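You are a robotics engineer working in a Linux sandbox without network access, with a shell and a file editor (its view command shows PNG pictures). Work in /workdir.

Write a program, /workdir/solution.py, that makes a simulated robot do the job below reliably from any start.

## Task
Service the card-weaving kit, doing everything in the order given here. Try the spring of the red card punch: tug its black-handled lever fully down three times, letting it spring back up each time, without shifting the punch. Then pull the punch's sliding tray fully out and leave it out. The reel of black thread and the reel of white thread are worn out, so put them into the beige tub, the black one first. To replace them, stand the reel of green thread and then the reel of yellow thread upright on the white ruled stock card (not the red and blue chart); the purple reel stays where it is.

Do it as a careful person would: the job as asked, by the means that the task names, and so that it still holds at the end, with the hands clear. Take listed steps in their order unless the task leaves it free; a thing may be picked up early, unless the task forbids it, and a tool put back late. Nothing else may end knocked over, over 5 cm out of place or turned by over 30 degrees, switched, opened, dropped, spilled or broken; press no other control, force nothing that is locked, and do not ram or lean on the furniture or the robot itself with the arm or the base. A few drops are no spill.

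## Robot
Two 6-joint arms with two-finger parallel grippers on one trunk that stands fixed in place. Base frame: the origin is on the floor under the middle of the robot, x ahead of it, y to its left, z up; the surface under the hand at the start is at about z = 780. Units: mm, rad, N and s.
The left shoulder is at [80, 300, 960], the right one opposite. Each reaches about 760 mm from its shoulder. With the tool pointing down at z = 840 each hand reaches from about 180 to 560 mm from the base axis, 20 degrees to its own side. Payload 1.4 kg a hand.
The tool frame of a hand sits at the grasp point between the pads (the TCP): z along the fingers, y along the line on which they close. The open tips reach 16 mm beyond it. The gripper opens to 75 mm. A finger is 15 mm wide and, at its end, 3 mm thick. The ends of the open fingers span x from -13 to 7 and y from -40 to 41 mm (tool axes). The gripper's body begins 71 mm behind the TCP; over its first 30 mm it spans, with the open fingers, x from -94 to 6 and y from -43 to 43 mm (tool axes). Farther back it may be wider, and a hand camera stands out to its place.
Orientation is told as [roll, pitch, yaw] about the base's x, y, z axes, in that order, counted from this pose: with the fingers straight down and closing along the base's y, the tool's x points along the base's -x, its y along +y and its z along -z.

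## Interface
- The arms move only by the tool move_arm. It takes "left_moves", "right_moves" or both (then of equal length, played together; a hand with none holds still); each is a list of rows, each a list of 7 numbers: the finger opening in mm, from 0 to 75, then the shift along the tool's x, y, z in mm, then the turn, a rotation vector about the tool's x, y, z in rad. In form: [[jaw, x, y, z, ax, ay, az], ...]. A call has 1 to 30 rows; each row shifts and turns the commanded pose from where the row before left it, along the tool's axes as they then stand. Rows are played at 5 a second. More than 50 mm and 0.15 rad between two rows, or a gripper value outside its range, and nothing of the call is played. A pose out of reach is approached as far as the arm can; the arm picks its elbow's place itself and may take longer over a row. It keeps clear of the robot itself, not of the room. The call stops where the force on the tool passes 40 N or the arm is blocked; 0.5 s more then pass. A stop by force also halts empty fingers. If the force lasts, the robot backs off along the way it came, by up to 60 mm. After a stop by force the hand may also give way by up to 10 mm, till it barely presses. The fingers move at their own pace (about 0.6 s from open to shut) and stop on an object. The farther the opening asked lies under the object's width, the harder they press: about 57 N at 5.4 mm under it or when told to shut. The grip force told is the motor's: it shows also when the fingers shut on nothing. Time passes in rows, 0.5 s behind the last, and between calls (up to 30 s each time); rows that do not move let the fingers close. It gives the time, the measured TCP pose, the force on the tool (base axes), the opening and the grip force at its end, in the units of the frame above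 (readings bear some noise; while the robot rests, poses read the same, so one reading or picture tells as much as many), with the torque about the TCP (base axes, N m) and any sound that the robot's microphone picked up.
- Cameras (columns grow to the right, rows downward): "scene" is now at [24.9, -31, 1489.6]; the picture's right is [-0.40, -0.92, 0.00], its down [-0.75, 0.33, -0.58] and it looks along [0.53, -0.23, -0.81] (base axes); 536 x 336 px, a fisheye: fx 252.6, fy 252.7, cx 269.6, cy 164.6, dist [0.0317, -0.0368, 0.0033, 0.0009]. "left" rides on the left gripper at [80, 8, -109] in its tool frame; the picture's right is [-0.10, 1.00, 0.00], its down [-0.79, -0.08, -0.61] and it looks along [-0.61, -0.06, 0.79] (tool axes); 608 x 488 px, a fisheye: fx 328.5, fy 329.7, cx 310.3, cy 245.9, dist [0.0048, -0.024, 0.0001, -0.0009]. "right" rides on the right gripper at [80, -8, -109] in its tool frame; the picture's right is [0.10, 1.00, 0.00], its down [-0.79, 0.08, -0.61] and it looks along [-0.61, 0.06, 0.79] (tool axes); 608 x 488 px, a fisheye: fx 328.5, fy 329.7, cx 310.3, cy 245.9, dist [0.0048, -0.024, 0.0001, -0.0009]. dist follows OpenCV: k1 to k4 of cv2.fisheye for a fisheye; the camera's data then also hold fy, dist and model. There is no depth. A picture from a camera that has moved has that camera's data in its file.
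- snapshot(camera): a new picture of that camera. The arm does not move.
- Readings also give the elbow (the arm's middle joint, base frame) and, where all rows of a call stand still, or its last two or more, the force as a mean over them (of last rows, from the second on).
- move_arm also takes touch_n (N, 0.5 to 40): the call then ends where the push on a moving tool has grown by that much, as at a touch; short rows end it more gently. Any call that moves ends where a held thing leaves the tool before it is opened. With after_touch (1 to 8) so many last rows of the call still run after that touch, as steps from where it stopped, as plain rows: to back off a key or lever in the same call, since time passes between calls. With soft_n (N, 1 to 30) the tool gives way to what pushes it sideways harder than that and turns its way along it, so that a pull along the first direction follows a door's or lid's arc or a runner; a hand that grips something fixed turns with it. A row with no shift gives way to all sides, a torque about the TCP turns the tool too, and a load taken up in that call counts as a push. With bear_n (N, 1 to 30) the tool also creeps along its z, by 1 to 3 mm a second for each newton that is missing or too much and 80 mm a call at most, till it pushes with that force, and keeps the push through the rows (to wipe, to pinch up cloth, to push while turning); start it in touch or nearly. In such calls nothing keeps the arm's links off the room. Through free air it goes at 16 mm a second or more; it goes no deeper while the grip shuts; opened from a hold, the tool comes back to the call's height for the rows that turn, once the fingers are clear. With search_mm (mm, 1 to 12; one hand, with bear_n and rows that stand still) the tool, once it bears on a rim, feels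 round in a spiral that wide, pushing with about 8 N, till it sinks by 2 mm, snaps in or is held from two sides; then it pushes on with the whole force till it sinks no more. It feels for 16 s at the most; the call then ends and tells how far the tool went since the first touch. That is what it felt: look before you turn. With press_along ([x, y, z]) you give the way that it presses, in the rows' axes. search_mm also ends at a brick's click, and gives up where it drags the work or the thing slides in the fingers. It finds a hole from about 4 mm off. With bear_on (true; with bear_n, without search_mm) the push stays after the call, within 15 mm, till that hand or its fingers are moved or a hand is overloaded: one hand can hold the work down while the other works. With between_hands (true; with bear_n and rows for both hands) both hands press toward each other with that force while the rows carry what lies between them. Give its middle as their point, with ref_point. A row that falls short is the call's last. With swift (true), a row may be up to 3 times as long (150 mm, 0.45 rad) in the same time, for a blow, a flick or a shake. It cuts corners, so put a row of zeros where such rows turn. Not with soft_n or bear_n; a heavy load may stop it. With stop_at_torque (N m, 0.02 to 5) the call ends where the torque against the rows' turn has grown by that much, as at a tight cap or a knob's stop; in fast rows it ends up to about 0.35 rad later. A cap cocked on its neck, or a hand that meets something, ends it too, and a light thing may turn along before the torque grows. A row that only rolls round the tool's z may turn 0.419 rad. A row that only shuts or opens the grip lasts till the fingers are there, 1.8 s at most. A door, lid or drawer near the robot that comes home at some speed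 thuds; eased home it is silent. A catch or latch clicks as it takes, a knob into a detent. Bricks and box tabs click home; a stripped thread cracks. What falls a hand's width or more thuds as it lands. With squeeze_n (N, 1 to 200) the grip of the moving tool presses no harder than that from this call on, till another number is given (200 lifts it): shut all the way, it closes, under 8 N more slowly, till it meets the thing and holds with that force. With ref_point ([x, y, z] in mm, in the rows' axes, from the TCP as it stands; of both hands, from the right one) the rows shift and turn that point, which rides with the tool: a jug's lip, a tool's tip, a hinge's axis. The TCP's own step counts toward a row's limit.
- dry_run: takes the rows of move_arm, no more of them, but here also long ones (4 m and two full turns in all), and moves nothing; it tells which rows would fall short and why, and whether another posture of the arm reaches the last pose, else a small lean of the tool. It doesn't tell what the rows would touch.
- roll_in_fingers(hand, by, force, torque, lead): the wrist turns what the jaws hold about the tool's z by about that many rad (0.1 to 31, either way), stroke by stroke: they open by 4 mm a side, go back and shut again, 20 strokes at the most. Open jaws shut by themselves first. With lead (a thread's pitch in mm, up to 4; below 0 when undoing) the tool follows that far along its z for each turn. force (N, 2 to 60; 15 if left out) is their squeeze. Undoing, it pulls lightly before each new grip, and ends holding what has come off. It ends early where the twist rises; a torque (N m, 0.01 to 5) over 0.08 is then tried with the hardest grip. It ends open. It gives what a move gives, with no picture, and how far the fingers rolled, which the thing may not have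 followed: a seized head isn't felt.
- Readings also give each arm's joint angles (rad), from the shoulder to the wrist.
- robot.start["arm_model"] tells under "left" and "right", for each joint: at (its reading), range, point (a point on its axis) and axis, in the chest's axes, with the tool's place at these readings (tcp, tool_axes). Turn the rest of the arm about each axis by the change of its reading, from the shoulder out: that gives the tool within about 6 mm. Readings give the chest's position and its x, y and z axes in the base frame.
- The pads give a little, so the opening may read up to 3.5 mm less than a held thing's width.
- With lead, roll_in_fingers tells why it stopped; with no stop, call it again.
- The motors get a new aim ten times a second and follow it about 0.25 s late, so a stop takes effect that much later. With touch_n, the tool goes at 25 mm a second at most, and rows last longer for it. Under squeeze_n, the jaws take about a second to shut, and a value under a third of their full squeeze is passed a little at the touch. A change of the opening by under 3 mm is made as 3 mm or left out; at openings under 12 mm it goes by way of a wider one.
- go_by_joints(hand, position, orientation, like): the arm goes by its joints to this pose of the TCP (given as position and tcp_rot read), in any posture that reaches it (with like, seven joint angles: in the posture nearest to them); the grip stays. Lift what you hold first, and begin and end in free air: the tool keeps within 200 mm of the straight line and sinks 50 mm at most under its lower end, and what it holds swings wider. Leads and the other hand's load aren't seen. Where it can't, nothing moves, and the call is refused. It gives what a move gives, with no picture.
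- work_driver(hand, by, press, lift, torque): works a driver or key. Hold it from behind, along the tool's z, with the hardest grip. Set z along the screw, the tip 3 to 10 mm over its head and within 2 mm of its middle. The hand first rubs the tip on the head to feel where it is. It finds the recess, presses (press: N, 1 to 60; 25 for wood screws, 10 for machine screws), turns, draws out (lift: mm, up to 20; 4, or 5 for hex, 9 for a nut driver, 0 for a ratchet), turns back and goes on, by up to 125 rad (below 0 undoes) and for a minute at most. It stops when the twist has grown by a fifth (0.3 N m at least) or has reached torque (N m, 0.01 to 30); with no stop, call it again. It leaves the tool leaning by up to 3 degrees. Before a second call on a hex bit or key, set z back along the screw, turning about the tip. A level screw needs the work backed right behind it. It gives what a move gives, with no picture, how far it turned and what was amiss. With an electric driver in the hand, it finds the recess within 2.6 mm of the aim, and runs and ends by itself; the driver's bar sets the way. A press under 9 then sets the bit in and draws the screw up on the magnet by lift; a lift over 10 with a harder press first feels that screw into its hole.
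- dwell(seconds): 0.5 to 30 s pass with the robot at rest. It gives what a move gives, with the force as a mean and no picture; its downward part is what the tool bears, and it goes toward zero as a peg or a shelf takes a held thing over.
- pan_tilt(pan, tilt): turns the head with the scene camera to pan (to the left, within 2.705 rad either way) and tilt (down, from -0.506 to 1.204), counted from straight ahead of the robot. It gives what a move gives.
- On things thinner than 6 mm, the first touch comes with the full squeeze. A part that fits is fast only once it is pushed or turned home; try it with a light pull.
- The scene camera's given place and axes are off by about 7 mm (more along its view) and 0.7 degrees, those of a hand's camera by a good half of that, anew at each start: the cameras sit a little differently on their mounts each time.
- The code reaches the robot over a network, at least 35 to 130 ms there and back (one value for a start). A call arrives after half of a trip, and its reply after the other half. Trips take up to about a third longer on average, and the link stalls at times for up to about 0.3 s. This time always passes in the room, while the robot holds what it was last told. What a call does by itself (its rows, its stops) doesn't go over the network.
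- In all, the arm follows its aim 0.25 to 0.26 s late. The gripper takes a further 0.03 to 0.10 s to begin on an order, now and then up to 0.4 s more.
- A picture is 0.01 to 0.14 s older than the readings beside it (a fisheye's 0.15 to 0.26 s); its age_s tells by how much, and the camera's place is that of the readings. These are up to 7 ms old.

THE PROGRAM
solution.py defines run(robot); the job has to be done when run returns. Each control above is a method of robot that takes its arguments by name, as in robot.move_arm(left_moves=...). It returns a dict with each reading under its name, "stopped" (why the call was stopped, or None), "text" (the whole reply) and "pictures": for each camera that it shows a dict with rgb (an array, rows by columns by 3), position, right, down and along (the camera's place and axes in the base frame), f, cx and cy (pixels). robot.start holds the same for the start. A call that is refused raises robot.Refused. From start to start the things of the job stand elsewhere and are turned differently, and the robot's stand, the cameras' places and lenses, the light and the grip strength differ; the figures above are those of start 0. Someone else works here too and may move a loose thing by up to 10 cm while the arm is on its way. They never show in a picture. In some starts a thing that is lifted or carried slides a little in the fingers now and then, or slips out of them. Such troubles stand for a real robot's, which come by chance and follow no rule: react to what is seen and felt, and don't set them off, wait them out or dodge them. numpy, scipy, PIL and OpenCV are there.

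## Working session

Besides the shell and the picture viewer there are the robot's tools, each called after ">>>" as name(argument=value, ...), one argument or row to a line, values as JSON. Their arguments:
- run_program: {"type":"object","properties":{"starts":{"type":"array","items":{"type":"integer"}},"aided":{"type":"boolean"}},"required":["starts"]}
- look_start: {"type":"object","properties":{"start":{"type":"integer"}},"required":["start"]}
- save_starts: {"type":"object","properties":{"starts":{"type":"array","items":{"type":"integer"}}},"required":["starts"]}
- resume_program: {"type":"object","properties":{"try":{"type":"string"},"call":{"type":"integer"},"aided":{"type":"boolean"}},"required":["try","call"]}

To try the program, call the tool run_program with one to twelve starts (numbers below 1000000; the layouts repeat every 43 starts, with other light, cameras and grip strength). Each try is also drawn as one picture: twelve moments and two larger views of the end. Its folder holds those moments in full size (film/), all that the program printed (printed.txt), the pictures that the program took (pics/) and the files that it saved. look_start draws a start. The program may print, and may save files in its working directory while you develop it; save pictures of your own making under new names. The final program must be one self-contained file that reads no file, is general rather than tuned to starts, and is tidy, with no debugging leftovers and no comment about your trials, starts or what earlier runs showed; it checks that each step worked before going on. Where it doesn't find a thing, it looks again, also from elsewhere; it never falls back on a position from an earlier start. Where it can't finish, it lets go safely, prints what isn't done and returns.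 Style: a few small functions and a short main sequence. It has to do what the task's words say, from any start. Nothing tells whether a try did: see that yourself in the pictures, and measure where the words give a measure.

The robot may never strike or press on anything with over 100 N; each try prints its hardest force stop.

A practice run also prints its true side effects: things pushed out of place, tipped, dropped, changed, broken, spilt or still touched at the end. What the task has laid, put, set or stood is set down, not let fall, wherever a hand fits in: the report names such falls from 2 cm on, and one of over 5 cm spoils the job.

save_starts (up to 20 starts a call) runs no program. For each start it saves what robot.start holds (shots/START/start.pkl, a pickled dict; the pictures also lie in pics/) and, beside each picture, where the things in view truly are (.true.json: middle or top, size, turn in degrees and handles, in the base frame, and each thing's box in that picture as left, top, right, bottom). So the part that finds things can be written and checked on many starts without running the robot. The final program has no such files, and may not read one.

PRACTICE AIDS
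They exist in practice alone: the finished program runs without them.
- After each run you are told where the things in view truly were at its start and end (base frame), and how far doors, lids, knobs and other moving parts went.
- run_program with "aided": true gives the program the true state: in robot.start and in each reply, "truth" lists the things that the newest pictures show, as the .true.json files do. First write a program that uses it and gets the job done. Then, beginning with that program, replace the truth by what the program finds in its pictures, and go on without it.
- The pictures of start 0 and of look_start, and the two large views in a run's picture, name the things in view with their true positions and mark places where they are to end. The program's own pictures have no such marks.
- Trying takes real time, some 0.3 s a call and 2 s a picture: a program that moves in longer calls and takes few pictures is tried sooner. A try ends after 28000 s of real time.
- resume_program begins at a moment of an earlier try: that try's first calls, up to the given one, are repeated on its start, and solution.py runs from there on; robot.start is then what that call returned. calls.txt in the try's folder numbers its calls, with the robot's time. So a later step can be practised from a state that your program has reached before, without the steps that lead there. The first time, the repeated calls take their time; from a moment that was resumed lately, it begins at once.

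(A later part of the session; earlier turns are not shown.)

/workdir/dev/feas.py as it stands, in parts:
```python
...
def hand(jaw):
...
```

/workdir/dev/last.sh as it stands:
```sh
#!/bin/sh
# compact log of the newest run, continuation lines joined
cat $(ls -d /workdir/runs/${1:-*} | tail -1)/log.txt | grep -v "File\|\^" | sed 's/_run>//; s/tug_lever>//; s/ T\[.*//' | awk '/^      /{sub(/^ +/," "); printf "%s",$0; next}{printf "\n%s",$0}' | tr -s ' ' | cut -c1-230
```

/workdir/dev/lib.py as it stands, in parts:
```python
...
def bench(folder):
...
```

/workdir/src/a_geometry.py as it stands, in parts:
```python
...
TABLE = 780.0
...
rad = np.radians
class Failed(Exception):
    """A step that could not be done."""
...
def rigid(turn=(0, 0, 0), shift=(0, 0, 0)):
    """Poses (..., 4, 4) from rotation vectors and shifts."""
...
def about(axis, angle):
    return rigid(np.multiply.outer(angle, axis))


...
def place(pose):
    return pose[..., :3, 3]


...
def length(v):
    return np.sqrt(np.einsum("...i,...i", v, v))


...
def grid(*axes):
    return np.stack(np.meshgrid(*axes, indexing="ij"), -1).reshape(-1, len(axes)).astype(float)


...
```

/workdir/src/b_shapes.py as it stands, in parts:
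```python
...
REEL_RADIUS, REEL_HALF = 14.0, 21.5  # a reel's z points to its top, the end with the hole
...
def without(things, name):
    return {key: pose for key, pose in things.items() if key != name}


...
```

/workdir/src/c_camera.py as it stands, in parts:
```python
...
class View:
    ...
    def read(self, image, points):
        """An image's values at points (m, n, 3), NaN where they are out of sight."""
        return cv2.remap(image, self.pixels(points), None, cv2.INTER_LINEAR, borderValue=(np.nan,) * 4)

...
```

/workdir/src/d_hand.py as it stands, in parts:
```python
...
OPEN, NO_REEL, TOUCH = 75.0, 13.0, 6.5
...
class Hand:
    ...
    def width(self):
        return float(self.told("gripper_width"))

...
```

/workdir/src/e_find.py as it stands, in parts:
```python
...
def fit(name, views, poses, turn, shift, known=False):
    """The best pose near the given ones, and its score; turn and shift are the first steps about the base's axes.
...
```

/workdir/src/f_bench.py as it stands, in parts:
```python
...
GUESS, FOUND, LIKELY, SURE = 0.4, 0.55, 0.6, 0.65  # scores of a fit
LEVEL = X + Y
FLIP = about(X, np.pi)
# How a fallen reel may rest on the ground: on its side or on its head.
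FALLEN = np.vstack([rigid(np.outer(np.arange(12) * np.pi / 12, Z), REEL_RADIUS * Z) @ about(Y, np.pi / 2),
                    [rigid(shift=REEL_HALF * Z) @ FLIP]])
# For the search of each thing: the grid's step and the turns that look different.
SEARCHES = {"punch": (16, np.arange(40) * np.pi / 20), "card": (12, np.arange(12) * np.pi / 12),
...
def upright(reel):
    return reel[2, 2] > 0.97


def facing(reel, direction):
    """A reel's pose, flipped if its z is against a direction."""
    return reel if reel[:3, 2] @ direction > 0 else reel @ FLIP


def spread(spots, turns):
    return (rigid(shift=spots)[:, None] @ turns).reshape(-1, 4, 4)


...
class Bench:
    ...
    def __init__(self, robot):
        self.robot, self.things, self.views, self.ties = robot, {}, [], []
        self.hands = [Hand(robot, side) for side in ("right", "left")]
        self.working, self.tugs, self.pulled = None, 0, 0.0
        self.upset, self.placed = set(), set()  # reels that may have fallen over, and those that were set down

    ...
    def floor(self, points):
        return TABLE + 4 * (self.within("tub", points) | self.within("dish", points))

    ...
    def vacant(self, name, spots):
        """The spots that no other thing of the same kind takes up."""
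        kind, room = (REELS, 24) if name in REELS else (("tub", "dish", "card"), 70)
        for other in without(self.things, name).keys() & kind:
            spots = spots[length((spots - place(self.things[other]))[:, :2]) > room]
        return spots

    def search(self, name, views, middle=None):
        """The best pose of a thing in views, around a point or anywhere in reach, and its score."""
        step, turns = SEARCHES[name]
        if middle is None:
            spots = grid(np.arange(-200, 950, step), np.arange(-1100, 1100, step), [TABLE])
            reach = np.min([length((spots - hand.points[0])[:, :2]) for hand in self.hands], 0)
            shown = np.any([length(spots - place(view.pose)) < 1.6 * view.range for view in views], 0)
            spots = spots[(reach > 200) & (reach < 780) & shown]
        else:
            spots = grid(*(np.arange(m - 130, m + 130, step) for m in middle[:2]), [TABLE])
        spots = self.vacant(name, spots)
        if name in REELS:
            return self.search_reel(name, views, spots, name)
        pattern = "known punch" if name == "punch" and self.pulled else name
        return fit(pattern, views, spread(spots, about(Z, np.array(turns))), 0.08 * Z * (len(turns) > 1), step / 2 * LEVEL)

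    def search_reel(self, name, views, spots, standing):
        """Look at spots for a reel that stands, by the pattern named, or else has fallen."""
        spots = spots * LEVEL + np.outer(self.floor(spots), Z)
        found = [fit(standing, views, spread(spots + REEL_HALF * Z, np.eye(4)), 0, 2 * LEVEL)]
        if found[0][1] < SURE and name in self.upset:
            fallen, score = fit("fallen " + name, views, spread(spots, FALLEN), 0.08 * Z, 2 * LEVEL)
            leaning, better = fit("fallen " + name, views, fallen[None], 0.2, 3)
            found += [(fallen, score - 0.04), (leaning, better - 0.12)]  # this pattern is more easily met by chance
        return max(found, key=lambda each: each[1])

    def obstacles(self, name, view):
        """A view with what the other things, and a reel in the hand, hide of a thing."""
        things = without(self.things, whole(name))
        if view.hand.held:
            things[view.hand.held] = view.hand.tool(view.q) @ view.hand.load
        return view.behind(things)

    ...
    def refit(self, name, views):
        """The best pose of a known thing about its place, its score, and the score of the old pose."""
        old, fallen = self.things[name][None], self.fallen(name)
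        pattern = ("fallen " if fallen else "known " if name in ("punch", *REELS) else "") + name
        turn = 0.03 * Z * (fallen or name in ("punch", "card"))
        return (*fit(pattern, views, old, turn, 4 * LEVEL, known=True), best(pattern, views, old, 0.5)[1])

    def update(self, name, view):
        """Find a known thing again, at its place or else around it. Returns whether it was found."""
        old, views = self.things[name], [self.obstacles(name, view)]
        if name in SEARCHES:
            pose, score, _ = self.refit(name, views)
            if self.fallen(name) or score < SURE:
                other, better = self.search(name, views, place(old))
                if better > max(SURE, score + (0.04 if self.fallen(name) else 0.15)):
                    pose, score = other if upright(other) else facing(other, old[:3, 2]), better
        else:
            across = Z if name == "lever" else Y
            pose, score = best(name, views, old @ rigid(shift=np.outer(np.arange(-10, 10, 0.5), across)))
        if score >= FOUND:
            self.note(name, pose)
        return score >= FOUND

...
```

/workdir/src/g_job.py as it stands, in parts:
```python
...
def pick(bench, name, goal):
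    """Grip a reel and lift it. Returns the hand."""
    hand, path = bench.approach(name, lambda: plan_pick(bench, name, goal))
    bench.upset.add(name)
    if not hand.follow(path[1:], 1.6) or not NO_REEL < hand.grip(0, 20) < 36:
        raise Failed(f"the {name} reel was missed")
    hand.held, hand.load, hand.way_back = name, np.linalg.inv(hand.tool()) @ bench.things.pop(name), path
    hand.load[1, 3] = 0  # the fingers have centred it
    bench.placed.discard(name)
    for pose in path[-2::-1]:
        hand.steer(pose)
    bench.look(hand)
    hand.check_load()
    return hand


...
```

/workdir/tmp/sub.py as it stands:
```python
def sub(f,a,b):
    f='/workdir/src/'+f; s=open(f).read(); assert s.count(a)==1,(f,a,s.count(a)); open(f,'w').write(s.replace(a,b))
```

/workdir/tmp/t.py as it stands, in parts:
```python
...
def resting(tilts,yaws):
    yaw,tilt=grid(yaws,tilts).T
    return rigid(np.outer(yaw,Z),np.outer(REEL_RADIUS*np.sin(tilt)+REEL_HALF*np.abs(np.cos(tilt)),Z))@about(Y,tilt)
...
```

```bash
cd /workdir && cat > tmp/e.py <<'E'
exec(open('tmp/sub.py').read())
s=open('src/f_bench.py').read()
a=s.index('    def search_reel(self'); b=s.index('    def obstacles')
s=s[:a]+'''    def search_reel(self, name, views, spots, standing):
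        """Look at spots for a reel that stands, by the pattern named, or else lies or leans on a vessel's wall."""
        spots = spots * LEVEL + np.outer(self.floor(spots), Z)
        found = [fit(standing, views, spread(spots, resting([0], 1)), 0, 2 * LEVEL)]
        if found[0][1] < SURE and name in self.upset:
            lying = spread(spots, np.vstack([resting([90], 24)[:12], resting([180], 1)]))
            leaning = spread(spots[spots[:, 2] > TABLE], resting([25, 45, 65], 16))
            for pattern, poses, turn, shift, handicap in (("fallen ", lying, 0.08 * Z, 2 * LEVEL, 0.04),
                                                          ("fallen ", leaning, 0.12, 2, 0.05),
                                                          ("known ", leaning, 0.12, 2, 0.08)):
                if len(poses):
                    pose, score = fit(pattern + name, views, poses, turn, shift)
                    found.append((pose, score - handicap))  # so many poses fit more easily by chance
        return max(found, key=lambda each: each[1])

'''+s[b:]
a=s.index('# How a fallen reel may rest'); b=s.index('# For the search of each')
s=s[:a]+s[b:]
open('src/f_bench.py','w').write(s)
sub('f_bench.py','''def spread(spots, turns):''','''def resting(tilts, count):
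    """Poses of a reel on the ground, tilted by so many degrees in count directions."""
    yaw, tilt = grid(np.arange(count) * 2 * np.pi / count, rad(tilts)).T
    height = REEL_RADIUS * np.sin(tilt) + REEL_HALF * np.abs(np.cos(tilt))
    return rigid(np.outer(yaw, Z), np.outer(height, Z)) @ about(Y, tilt)


def spread(spots, turns):''')
sub('f_bench.py','pose, score = other if upright(other) else facing(other, old[:3, 2]), better','pose, score = facing(other, old[:3, 2]) if abs(other[2, 2]) < 0.9 else other, better')
sub('f_bench.py','''            spots = grid(*(np.arange(m - 130, m + 130, step) for m in middle[:2]), [TABLE])
''','''            far = 180 if name in self.upset else 130
            spots = grid(*(np.arange(m - far, m + far, step) for m in middle[:2]), [TABLE])
''')
sub('f_bench.py','''        for other in without(self.things, name).keys() & kind:
            spots = spots[length((spots - place(self.things[other]))[:, :2]) > room]
        return spots
''','''        for other in without(self.things, name).keys() & kind:
            spots = spots[length((spots - place(self.things[other]))[:, :2]) > room]
        return spots[~self.barren(name, spots)]

    def barren(self, name, points):
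        """Whether the fingers have twice found no reel at points where it seemed to be."""
        blanks = np.reshape([spot for key, spot in self.blanks if key == name], (-1, 3))
        return (length((points[..., None, :] - blanks)[..., :2]) < 22).sum(-1) >= 2
''')
sub('f_bench.py','''self.working, self.tugs, self.pulled = None, 0, 0.0''','''self.working, self.tugs, self.pulled, self.blanks = None, 0, 0.0, []''')
sub('f_bench.py','''            pose, score, _ = self.refit(name, views)
            if self.fallen''','''            pose, score, _ = self.refit(name, views)
            score *= not self.barren(name, place(pose))
            if self.fallen''')
sub('g_job.py','''        raise Failed(f"the {name} reel was missed")
''','''        if hand.width() < NO_REEL:
            bench.blanks.append((name, place(bench.things[name])))
        raise Failed(f"the {name} reel was missed")
''')
E
python3 tmp/e.py; dev/last.sh "057_start75" | awk '/DROP green/{p=1} p' | grep -v "fit known punch\|fit tub\|fit dish\|yellow\|purple\|withdraw\| view " | sed 's/>_drop//; s/move_reel>//' | cut -c1-170 | head -75
```

```text
== DROP green
#395 732s put>approach>travel r n8 [ 408.1 -133. 856.7] y4 t13 l0 F[ 6. 4. -0.7] w25.9 g16.2 in hand [-1.1 4.3 -0.6] tilt 2/2 foot 822
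#396 736s put>approach>travel>_drop r n15 [ 406. -132.7 862.6] y-8 t17 l-40 F[-3.6 -4.2 0.4] w25.9 g17.2 in hand [-0.9 -1.6 -0.4] tilt 40/40 foot 825
#397 737s put>approach>travel r n3 [ 406.4 -134.9 862.5] y-7 t17 l-40 F[-3.5 -3.6 0.7] w44.3 g0.0 in hand [11.9 24.4 54.7] tilt 91/40 foot 774
#398 741s put>approach>travel r n4 [ 406.5 -134.7 862.4] y-7 t17 l-40 F[-1. -1.5 -0.6] w0.0 g8.2 in hand [12.2 24.2 54.7] tilt 91/40 foot 774
#400 745s recover>let_go>grip r n5 [ 406.5 -134.6 862.6] y-7 t17 l-40 F[-0.8 -1.9 0. ] w45.7 g0.0
#406 756s arrived>inspect>view_point>travel r n9 [ 407. -132.3 941. ] y4 t10 l0 F[-5.2 -2.6 -2.3] w45.7 g0.0
#408 picture 77 right arrived>inspect>refresh>look>view
 fit card v1 n1 [ 445.7 -108.6 780. ] yaw39 up1.00 s0.69 moved [ 1.1 -0.7 0. ] 0.1s
 fit known green v1 n1 [ 418.1 -147.6 801.5] yaw0 up1.00 s0.56 moved [ 5.2 -5.9 0. ] 0.1s
#409 760s arrived>inspect>view_point>travel r n4 [ 375.6 -155.5 957.4] y-4 t9 l1 F[4.7 2.8 2.8] w45.7 g0.0
#411 picture 78 right arrived>inspect>refresh>look>view
 fit card v1 n1 [ 446.4 -108.4 780. ] yaw39 up1.00 s0.66 moved [0.8 0.2 0. ] 0.1s
 fit known green v1 n1 [ 415.6 -148.4 801.5] yaw0 up1.00 s0.51 moved [ 1.6 -6. 0. ] 0.1s
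 fit green v1 n4032 [ 533.2 -182.5 801.5] yaw0 up1.00 s0.00 moved [119.2 -40.1 0. ] 0.1s
 fit fallen green v1 n52416 [ 424.8 -159.8 794. ] yaw109 up0.00 s0.76 moved [ 10.8 -17.4 -7.5] 0.3s
 fit fallen green v1 n1 [ 423.3 -162. 794.1] yaw-26 up-0.22 s0.79 moved [ 9.3 -19.6 -7.4] 0.0s
#412 766s arrived>find_top>view_point>travel r n9 [ 328. -277.2 936.3] y45 t39 l1 F[3.2 0.1 1.2] w45.7 g0.0
#414 picture 79 right arrived>find_top>refresh>look>view
 fit card v1 n1 [ 446.9 -107.7 780. ] yaw41 up1.00 s0.60 moved [1.2 1. 0. ] 0.1s
 fit fallen green v1 n1 [ 425.9 -159.4 794. ] yaw105 up0.00 s0.72 moved [1.2 0.4 0. ] 0.1s
 fit green v1 n4039 [ 405.4 -170.3 801.5] yaw0 up1.00 s0.41 moved [-19.4 -10.5 7.5] 0.2s
 fit fallen green v1 n52507 [ 414.5 -154.2 794. ] yaw15 up0.00 s0.66 moved [-10.2 5.6 0. ] 0.3s
 fit fallen green v1 n1 [ 413.2 -153.9 795.4] yaw-112 up-0.19 s0.69 moved [-11.6 5.9 1.4] 0.0s
 plan_pick ['green', 'card'] right [ 416.4 -140.4 856. ] y76 t0 l0 .. [ 421.3 -142. 804. ] y76 t0 l0 .. [ 421.3 -142. 804. ] y76 t0 l0 0.4s
#415 773s pick>approach>travel r n12 [ 413.1 -142. 852.2] y76 t1 l1 F[-6.3 -4. 0.2] w45.7 g0.0
#416 775s pick>approach>grip r n5 [ 413.8 -143.8 852.3] y76 t1 l1 F[-3.7 -1.7 0.6] w45.7 g0.1
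#417 776s pick>approach>steer r n5 [ 417.5 -140.4 854.8] y76 t0 l0 F[-3.2 -2.7 0.2] w45.7 g0.1
#419 picture 80 right pick>approach>refresh>look>view
 fit fallen green v1 n1 [ 424.5 -162.1 794. ] yaw113 up-0.00 s0.86 moved [-1.4 -2.7 0. ] 0.1s
 fit green v1 n4032 [ 410.4 -136.1 801.5] yaw0 up1.00 s0.50 moved [-15.6 23.4 7.5] 0.2s
 fit fallen green v1 n52416 [ 425. -163.2 794. ] yaw114 up0.00 s0.79 moved [-0.9 -3.7 0. ] 0.3s
 fit fallen green v1 n1 [ 424.2 -161.5 795.3] yaw-62 up-0.43 s0.83 moved [-1.8 -2.1 1.3] 0.0s
#420 781s pick>follow>steer r n6 [ 418.3 -142.3 841.6] y76 t-0 l-0 F[-0.2 0.1 1.2] w45.7 g0.0
#421 783s pick>follow>steer r n6 [ 417.4 -142.4 820.9] y76 t-0 l-0 F[0.3 0.1 1.5] w45.7 g0.1
#422 785s pick>follow>steer r n6 [ 419.8 -144.6 804. ] y77 t-0 l0 F[ 0. -0.1 1.3] w45.7 g0.1
#423 788s pick>grip r n5 [ 417.8 -145.8 800.9] y77 t-0 l1 F[1.1 1.8 0.9] w26.6 g16.4
#424 790s pick>steer r n6 [ 416.5 -146.5 813.4] y77 t-0 l1 F[-0.1 -0.1 -1.7] w26.6 g16.8 in hand [-0. -0. 0.6] tilt 91/90 foot 786
#425 792s pick>steer r n7 [ 417.1 -145.9 838.1] y77 t-0 l0 F[ 0.2 0.3 -2.1] w26.6 g16.4 in hand [-0.4 -0.4 0.2] tilt 91/90 foot 811
#426 794s pick>steer r n6 [ 415.1 -144.5 855.9] y76 t-0 l0 F[ 1.2 0. -2.9] w26.6 g16.0 in hand [ 1. -0.2 0. ] tilt 91/90 foot 829
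#428 picture 81 right pick>look>view
 plan_put ['card'] right [ 428. -122.8 853.4] y-6 t-0 l-13 .. [ 437.8 -122.4 801.4] y-5 t-0 l-13 .. [ 437.8 -122.4 801.4] y-5 t-0 l-13 0.5s
#429 802s put>approach>travel r n21 [ 425.5 -125.8 850.1] y-5 t-1 l-12 F[-9.6 -4.3 0. ] w26.6 g16.4 in hand [ 1.1 -2.2 -0.1] tilt 90/87 foot 825
#430 803s put>approach>steer r n5 [ 428.4 -122. 853. ] y-6 t0 l-12 F[-2.9 -1.5 -0.9] w26.6 g16.0 in hand [ 1.7 -3.8 0.9] tilt 90/88 foot 827
#432 picture 82 right put>approach>refresh>look>view
 fit card v1 n1 [ 444.5 -110.9 780. ] yaw38 up1.00 s0.80 moved [-1. 0.1 0. ] 0.0s
#433 808s put>set_down>follow>steer r n6 [ 431.2 -121.3 837.6] y-6 t0 l-13 F[ 0. -0.4 0.8] w26.6 g16.5 in hand [ 1.8 -4.7 -0.1] tilt 90/87 foot 813
#434 809s put>set_down>follow>steer r n6 [ 434.7 -121.4 820.7] y-6 t0 l-13 F[-0.1 0.6 0.9] w26.6 g16.1 in hand [ 1.9 -3.4 0.6] tilt 90/88 foot 795
#435 811s put>set_down>follow>steer r n6 [ 435. -121.5 801.8] y-5 t0 l-13 F[0. 0.2 1.6] w26.6 g16.0 in hand [ 1.6 -4.4 -0.1] tilt 90/87 foot 777
#436 813s put>set_down>follow>steer r n5 [ 435.9 -123.3 801.2] y-5 t-1 l-13 F[-5. -2.2 1. ] w26.6 g15.6 in hand [ 1.4 -4.5 0.8] tilt 89/86 foot 776
#437 814s put>set_down>steer r n5 [ 436.3 -123.2 801.2] y-5 t-1 l-13 F[-4.3 -0.7 2.2] w26.6 g16.3 in hand [ 1.9 -4.5 0.7] tilt 89/86 foot 775
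#438 816s put>set_down>steer r n5 [ 435.9 -123.4 800. ] y-5 t-1 l-13 F[-5.2 -2.2 3.5] w26.6 g16.1 in hand [ 1.4 -4.7 -0.4] tilt 89/86 foot 775
#439 818s put>set_down>steer r n5 [ 436.1 -123.3 800.3] y-5 t-1 l-13 F[-0.2 0.3 3.8] w26.6 g15.9 in hand [ 1.6 -4.6 -0.1] tilt 89/86 foot 775
#440 819s put>set_down>steer r n5 [ 436.2 -123.6 800.4] y-5 t-1 l-13 F[0.9 1.8 6.6] w26.6 g16.2 in hand [ 1.6 -4.3 -0.1] tilt 89/86 foot 775
#441 821s put>set_down>let_go>grip r n5 [ 438. -128.6 802.7] y-4 t-1 l-14 F[0.8 0.5 6.7] w45.4 g0.2
#442 823s put>set_down>steer r n6 [ 436.8 -127.7 803.4] y-5 t-1 l-14 F[6.2 1.2 1.4] w45.7 g0.0
#443 825s put>set_down>steer r n7 [ 426.1 -118.8 825.4] y-6 t-0 l-11 F[ 1.5 1.4 -1.3] w45.7 g0.1 MOVED pasteboard stock card [-2. 1. 0.]
#444 827s put>set_down>steer r n7 [ 425.1 -120.9 854.4] y-6 t-1 l-12 F[-4.8 -3.9 -1.9] w45.7 g0.1
#445 829s put>set_down>grip r n5 [ 425.5 -120.7 855.6] y-6 t-0 l-12 F[-0.5 0. -1. ] w74.9 g0.0
#446 831s arrived>inspect>view_point>travel r n7 [ 379.3 -148.8 985.1] y4 t14 l0 F[2.7 2.8 1.4] w74.9 g0.0
#448 picture 83 right arrived>inspect>refresh>look>view
 fit card v1 n1 [ 443.5 -107.6 780. ] yaw40 up1.00 s0.73 moved [-0.9 3.3 0. ] 0.1s
 fit fallen green v1 n1 [ 420.9 -130.7 793.9] yaw-75 up0.06 s0.86 moved [0.4 0.3 0. ] 0.1s
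#449 835s arrived>inspect>view_point>travel r n3 [ 382. -148.6 958.8] y5 t10 l0 F[-0.8 0.9 2.7] w74.9 g0.0
#451 picture 84 right arrived>inspect>refresh>look>view
 fit card v1 n1 [ 444.2 -107.5 780. ] yaw40 up1.00 s0.72 moved [0.7 0.1 0. ] 0.1s
 fit fallen green v1 n1 [ 420.6 -129.9 793.9] yaw-76 up0.06 s0.88 moved [ 1.1 -2.1 0. ] 0.1s
 fit green v1 n4042 [ 490.5 -190.3 801.5] yaw0 up1.00 s0.37 moved [ 70.9 -62.6 7.6] 0.2s
 fit fallen green v1 n52546 [ 422.6 -129.6 794. ] yaw28 up0.00 s0.80 moved [ 3.1 -1.8 0.1] 0.3s
 fit fallen green v1 n1 [ 419. -131.9 799.6] yaw-61 up-0.00 s0.83 moved [-0.6 -4.1 5.7] 0.0s
#452 841s arrived>find_top>view_point>travel r n7 [ 322.5 -187. 897.8] y7 t39 l0 F[1.2 2.3 2.3] w74.9 g0.1
#454 picture 85 right arrived>find_top>refresh>look>view
 fit fallen green v1 n1 [ 421.7 -128.7 793.9] yaw-78 up0.06 s0.84 moved [1.1 1.2 0. ] 0.1s
 fit green v1 n4039 [ 368.4 -161. 801.5] yaw0 up1.00 s0.00 moved [-52.2 -31.1 7.6] 0.1s
 fit fallen green v1 n52507 [ 422.3 -128.2 794. ] yaw29 up0.00 s0.81 moved [1.7 1.7 0.1] 0.3s
```

```bash
cd /workdir; cat dev/build.sh; wc -l src/*; cat tmp/x.py; ls runs | tail -5
```

```text
#!/bin/sh
cd /workdir; cat src/*.py > solution.py; [ "$1" = clean ] || cat dev/spy.py $1 >> solution.py; python3 -c "import ast;ast.parse(open('/workdir/solution.py').read())"
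   71 src/a_geometry.py
  102 src/b_shapes.py
  142 src/c_camera.py
  208 src/d_hand.py
  159 src/e_find.py
  424 src/f_bench.py
  354 src/g_job.py
 1460 total
_S['marks']=1
def ang(h): return [x['now'] for x in h.reading.get('truth',()) if 'lever' in x['name'] or 'tray' in x['name']]
def _h(r,t,h,p,f,d,*a):
    s,u=between(h.nominal(h.q),h.nominal(h.aim))
    L(f"      HAUL f{f@d:.1f} lack{r:.1f} lag{length(s):.0f} est{np.degrees(lever_angle(_S['bench'],h)):.1f} {ang(h)} w{h.width()}")
_patch(Hand,'haul',_h)
_patch(globals(),'best',lambda r,t,name,v,p: L(f"   best {name} {r[1]:.2f} {place(np.linalg.inv(_S['bench'].things[name])@r[0])}") if name in ('lever','tray') and len(p)>1 else 0)
056_start73
057_start71
057_start72
057_start74
057_start75
```

```bash
cd /workdir; cat src/a_geometry.py src/b_shapes.py src/c_camera.py
```

```text
"""Service the card-weaving kit: try the punch, pull its tray, bin two reels and stand two new ones.

The hands calibrate themselves on the grain of the table, find things by fitting their known
shapes to the pictures, and choose every pose by its reach and its clearance. Units: mm, rad, N.
"""
import contextlib
import copy
import itertools

import cv2
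import numpy as np
from scipy.spatial.transform import Rotation

TABLE = 780.0
X, Y, Z = np.eye(3)
rad = np.radians


class Failed(Exception):
    """A step that could not be done."""


# ---------------------------------------------------------------- geometry

def rigid(turn=(0, 0, 0), shift=(0, 0, 0)):
    """Poses (..., 4, 4) from rotation vectors and shifts."""
    turn, shift = np.broadcast_arrays(np.asarray(turn, float), np.asarray(shift, float))
    pose = np.zeros(turn.shape[:-1] + (4, 4))
    pose[..., :3, :3] = Rotation.from_rotvec(np.array(turn.reshape(-1, 3))).as_matrix().reshape(turn.shape + (3,))
    pose[..., :3, 3], pose[..., 3, 3] = shift, 1
    return pose


def about(axis, angle):
    return rigid(np.multiply.outer(angle, axis))


def carry(pose, points):
    """Points (n, 3) of a pose's frame in its parent frame."""
    return points @ pose[..., :3, :3].swapaxes(-1, -2) + pose[..., None, :3, 3]


def place(pose):
    return pose[..., :3, 3]


def between(a, b):
    """Shift and turn from pose a to pose b, in a's axes."""
    step = np.linalg.inv(a) @ b
    return place(step), Rotation.from_matrix(step[..., :3, :3]).as_rotvec()


def length(v):
    return np.sqrt(np.einsum("...i,...i", v, v))


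def bearing(v):
    return np.arctan2(v[..., 1], v[..., 0])


def wrap(angle):
    return (angle + np.pi) % (2 * np.pi) - np.pi


def grid(*axes):
    return np.stack(np.meshgrid(*axes, indexing="ij"), -1).reshape(-1, len(axes)).astype(float)


def attitude(yaw, tilt, lean=0.0):
    """Tool axes: fingers down, tilted towards the heading yaw, then leant sideways."""
    return about(Z, yaw) @ about(X, lean) @ about(Y, np.pi - np.asarray(tilt))


# ---------------------------------------------------------------- solid shapes

LEVER_PIVOT, LEVER_UP, HANDLE = (120, 0, 83), rad(40.4), 160.0
LEVER_TRAVEL = rad(29.3)  # with the tray in
TAB, TRAY_TRAVEL = np.array([-25.0, 0, 33]), 120.0
REELS = ("black", "white", "green", "yellow", "purple")
REEL_RADIUS, REEL_HALF = 14.0, 21.5  # a reel's z points to its top, the end with the hole


def lever_frame(pulled):
    """The lever in the punch's frame, its handle along -x."""
    return rigid(shift=LEVER_PIVOT) @ about(Y, LEVER_UP - np.asarray(pulled))


def outside(excess):
    return length(np.maximum(excess, 0)) + np.minimum(excess.max(-1), 0)


def box_gap(p, middle, half):
    return outside(np.abs(p - middle) - half)


def wall_gap(p, foot, rim, height):
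    """Distance to the wall of a round vessel."""
    v, wall = np.stack([length(p[..., :2]) - foot, p[..., 2]], -1), np.array([rim - foot, height])
    return length(v - np.clip(v @ wall / (wall @ wall), 0, 1)[..., None] * wall) - 2


def reel_gap(p):
    return outside(np.stack([length(p[..., :2]) - REEL_RADIUS, np.abs(p[..., 2]) - REEL_HALF], -1))


SOLIDS = {
    "punch": lambda p: np.minimum.reduce([box_gap(p, (0, 0, 7.5), (150, 55, 7.5)),
                                          box_gap(p, (75, 0, 30), (75, 54, 30)),
                                          box_gap(p, (116, 0, 77), (18, 16, 18))]),
    "lever": lambda p: box_gap(p, (-96, 0, 0), (96, 18, 9)),
    "tray": lambda p: np.minimum(box_gap(p, (0, 0, 0), (3, 17, 14)), box_gap(p, (70, 0, -12), (60, 43, 3))),
    "tub": lambda p: wall_gap(p, 49, 60.5, 94),
    "dish": lambda p: wall_gap(p, 32, 46.5, 32),
    **dict.fromkeys(("gripped", "binned"), lambda p: 2 * reel_gap(p)),  # these need only half the room
    **dict.fromkeys((*REELS, "snag"), reel_gap),
}


def gaps(things, poses, balls):
    """Distances (1 + things, n) from a body of balls (x, y, z, radius) at n poses to the table and each thing."""
    points = carry(poses, balls[:, :3]).astype(np.float32)
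    found = [points[..., 2] - TABLE]
    for name in things.keys() & SOLIDS.keys():
        local = (points - np.float32(place(things[name]))) @ np.float32(things[name][:3, :3])
        near = length(local) < balls[:, 3] + (100 if name in REELS else 240)
        found.append(np.full(near.shape, 99, np.float32))
        found[-1][near] = SOLIDS[name](local[near])
    return (np.array(found) - np.float32(balls[:, 3])).min(-1)


def crowding(clear, room):
    """The cost of clearances (things, n) that are less than the room wanted."""
    return np.where(clear > 0, (8 * np.maximum(1 - clear / room, 0)) ** 2, np.inf).sum(0)


def without(things, name):
    return {key: pose for key, pose in things.items() if key != name}


def hand_parts(jaw):
    """Points on the two fingers and the palm, in the tool's frame."""
    z, across, out = np.vstack([grid(np.arange(16, -72, -4), [0, 1], [0, 1]), grid(np.arange(16, -20, -5), [0.5], [0, 1])]).T
    back = np.interp(-z, [-16, 2, 44, 55, 71], [-5, -21, -50, -62, -94])
    thick = np.interp(-z, [-16, 10, 55], [2.5, 7, 23])
    finger = np.c_[6 + (back - 6) * across, jaw / 2 + thick * out, z]
    return finger, finger * [1, -1, 1], grid(np.linspace(-94, 6, 6), np.linspace(-45, 45, 5), [-69, -101])


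def hand_balls(jaw):
    """The whole hand, with its camera, stalk and wrist, as balls in the tool's frame."""
    points = np.vstack(hand_parts(jaw))
    stalk = [(x, 0, -112, 7) for x in range(-10, 80, 10)] + [(84, 0, -113, 21)]
    wrist = [(-44, 0, z, 34) for z in range(-110, -250, -30)] + [(-95, 0, -185, 38)]
    return np.vstack([np.c_[points, np.zeros(len(points))], stalk, wrist])


def ring(radius, z, count=12):
    angle = np.arange(count) * 2 * np.pi / count
    return np.c_[radius * np.cos(angle), radius * np.sin(angle), np.full(count, z)]


REEL_BALLS = np.c_[np.vstack([ring(REEL_RADIUS, z) for z in (-REEL_HALF, 0, REEL_HALF)]), np.zeros(36)]


def staves(foot, rim, height):
    """The wall of a round vessel, as flat pieces."""
    edges = np.stack([ring(foot, 0, 16), ring(rim, height, 16)], 1)
    return list(np.concatenate([edges, np.roll(edges, 1, 0)], 1))


# The corners of the convex pieces with which things block the view.
PIECES = {"tub": staves(50, 62, 95), "dish": staves(33, 47.5, 33), "punch": [grid([0, 150], [-54, 54], [0, 60])],
          **dict.fromkeys(REELS, [REEL_BALLS[:, :3]])}


# ---------------------------------------------------------------- pictures

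# Ranges of log brightness, log red/green, log blue/green and log roughness, each counted from the table's.
COLOURS = {
    "smooth": [(-9, 9), (-9, 9), (-9, 9), (-9, -0.75)],
    "white": [(0.55, 3), (-0.22, -0.06), (0.04, 0.26)],
    "grey": [(-0.35, 3), (-0.22, -0.08), (0.06, 0.26)],
    "pale": [(-0.1, 3), (-0.22, 0.02), (-0.04, 0.26)],
    "beige": [(-0.25, 0.9), (-0.2, -0.06), (-0.08, 0.16)],
    "black": [(-4, -0.7), (-0.25, 0.3), (0.0, 0.35)],
    "dark": [(-4, -0.2), (-0.3, 0.3), (0.08, 0.4)],
    "red": [(-1, 0.8), (0.3, 0.8), (-0.1, 0.25)],
    "green": [(-1.6, 0.6), (-1.2, -0.45), (-0.8, -0.15)],
    "yellow": [(-1, 1), (-0.15, 0.25), (-2.2, -0.8)],
    "purple": [(-1.3, 0.4), (0.12, 0.5), (0.5, 1.3)],
}


def blur(image, width):
    return cv2.GaussianBlur(image, (0, 0), width)


def camera_pose(picture):
    axes = np.transpose([picture["right"], picture["down"], picture["along"]])
    return rigid(Rotation.from_matrix(axes).as_rotvec(), picture["position"])


class View:
    """A picture with its fisheye lens and its camera's pose."""

    def __init__(self, picture):
        self.rgb, self.pose = np.ascontiguousarray(picture["rgb"]), camera_pose(picture)
        self.focal = np.array([picture["f"], picture.get("fy", picture["f"])], np.float32)
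        self.centre = np.array([picture["cx"], picture["cy"]], np.float32)
        self.dist = [float(k) for k in picture.get("dist", (0, 0, 0, 0))]
        self.free, self.depth = np.ones(self.rgb.shape[:2], np.uint8), None

    def pixels(self, points, pose=None):
        """Where points show; far outside the picture if they lie beyond the lens's field."""
        pose = (self.pose if pose is None else pose).astype(np.float32)
        p = (np.asarray(points, np.float32) - place(pose)) @ pose[:3, :3]
        off = np.hypot(p[..., 0], p[..., 1]) + 1e-6
        angle = np.arctan2(off, p[..., 2])
        (k1, k2, k3, k4), a = self.dist, angle * angle
        bent = np.where(angle < 1.0, angle * (1 + a * (k1 + a * (k2 + a * (k3 + a * k4)))), 9)
        return p[..., :2] * (bent / off)[..., None] * self.focal + self.centre

    def read(self, image, points):
        """An image's values at points (m, n, 3), NaN where they are out of sight."""
        return cv2.remap(image, self.pixels(points), None, cv2.INTER_LINEAR, borderValue=(np.nan,) * 4)

    def paint(self, image, points, value, margin):
        """Fill the outline of a convex body in an image."""
        uv = self.pixels(points)
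        uv = uv[length(uv - self.centre) < 2 * self.focal[0]]
        if len(uv) > 2:
            hull = cv2.convexHull(np.round(uv).astype(np.int32))
            cv2.fillConvexPoly(image, hull, value)
            cv2.polylines(image, [hull], True, value, 2 * margin + 1)

    def behind(self, things):
        """A copy of the view that knows how far one can see past the given things."""
        view = copy.copy(self)
        view.depth = np.full(self.free.shape, 1e4, np.float32)
        pieces = [carry(pose, piece) for name, pose in things.items() for piece in PIECES.get(name, ())]
        depths = [length(piece.mean(0) - place(self.pose)) for piece in pieces]
        for index in np.argsort(depths)[::-1]:
            self.paint(view.depth, pieces[index], depths[index] + 5, 1)
        return view

    def find_tones(self, reach):
        """Take the colours relative to the table's; reach is the distance up to which the view is trusted."""
        logs = np.log(self.rgb.astype(np.float32) + 6)
        grey = logs.mean(2)
        rough = np.log(blur(np.abs(blur(grey, 1.2) - blur(grey, 3)), 2.5) + 0.002)
        tones = np.dstack([grey, logs[..., 0] - logs[..., 1], logs[..., 2] - logs[..., 1], rough])
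        tones[self.free == 0] = np.nan
        middle, steps = place(self.pose) + reach / 2 * self.pose[:3, 2], np.linspace(-reach, reach, 80)
        table = self.read(tones, grid(middle[0] + steps, middle[1] + steps, [TABLE])[None])[0]
        self.tones, self.range, self.matches = tones - np.nanmedian(table, 0), reach, {}

    def match(self, colour):
        """How well each pixel fits a colour, from 0 to 1."""
        if colour not in self.matches:
            low, high = np.float32(COLOURS[colour]).T
            tones, margins = self.tones[..., :len(low)], np.float32([0.25, 0.05, 0.07, 0.35])[:len(low)]
            beyond = np.maximum(low - tones, tones - high) / margins
            self.matches[colour] = np.clip(1 - beyond.max(2), 0, 1)
        return self.matches[colour]

    def find_grain(self):
        """Features of the table's grain, found in a plan view: places, descriptors and camera rays."""
        middle = place(self.pose) + 150 * self.pose[:3, 2]
        steps = np.arange(-320.0, 320)
        plane = grid(middle[0] + steps, middle[1] + steps, [TABLE]).reshape(640, 640, 3)
        grey = np.log(self.rgb.mean(2, dtype=np.float32) + 8)
        seen = self.read(self.free.astype(np.float32), plane) == 1
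        seen &= length(plane - place(self.pose)) < 2.8 * (self.pose[2, 3] - TABLE)
        plan = np.nan_to_num(self.read(grey, plane), nan=float(grey.mean()))
        plan = np.clip(128 + 400 * (plan - blur(plan, 12)), 0, 255).astype(np.uint8)
        sift = cv2.SIFT_create(1500, contrastThreshold=0.03, edgeThreshold=20, enable_precise_upscale=True)
        keys = sift.detect(plan, cv2.erode(seen.astype(np.uint8), np.ones((9, 9))))
        keys = [cv2.KeyPoint(*k.pt, k.size, 0, 0, k.octave) for k in {k.pt: k for k in keys}.values()]
        keys, self.marks = sift.compute(plan, keys)
        self.spots = np.array([plane[0, 0] + (k.pt[1], k.pt[0], 0) for k in keys]).reshape(-1, 3)
        self.rays = (self.spots - place(self.pose)) @ self.pose[:3, :3]


def shared_grain(a, b):
    """Camera rays of up to 40 spots of the table that two views share."""
    if min(len(a.spots), len(b.spots)) < 20:
        return None
    near = (length(a.spots[:, None, :2] - b.spots[None, :, :2]) < 60).astype(np.uint8)
    found = cv2.BFMatcher().knnMatch(a.marks, b.marks, 2, mask=near)
    pairs = np.array([(m[0].queryIdx, m[0].trainIdx) for m in found
                      if len(m) == 2 and m[0].distance < 0.8 * m[1].distance])
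    if len(pairs) < 25:
        return None
    _, fits = cv2.findHomography(a.spots[pairs[:, 0], :2], b.spots[pairs[:, 1], :2], cv2.RANSAC, 1.5)
    if fits is None or fits.sum() < 25:
        return None
    pairs = pairs[fits[:, 0] > 0]
    pairs = pairs[::len(pairs) // 40 + 1]
    return a.rays[pairs[:, 0]], b.rays[pairs[:, 1]]


def on_table(pose, rays):
    rays = rays @ pose[:3, :3].T
    return place(pose) + rays * (TABLE - pose[2, 3]) / rays[:, 2:]


def find_fingertip(views, expected):
    """The pixel of an open fingertip: the top of what stays dark in all the views."""
    corner = np.round(expected).astype(int) - 25
    crops = [v.rgb[corner[1]:corner[1] + 60, corner[0]:corner[0] + 50].mean(2) for v in views]
    grey = cv2.resize(np.percentile(crops, 70, axis=0), None, fx=4, fy=4, interpolation=cv2.INTER_CUBIC)
    dark = grey < (np.percentile(grey, 4) + np.median(grey[:60])) / 2
    _, labels, stats, _ = cv2.connectedComponentsWithStats(dark.astype(np.uint8))
    rows, columns = np.nonzero(labels == 1 + stats[1:, cv2.CC_STAT_AREA].argmax())
    return corner + (np.array([columns[rows < rows.min() + 8].mean(), rows.min()]) + 0.5) / 4 - 0.5
```

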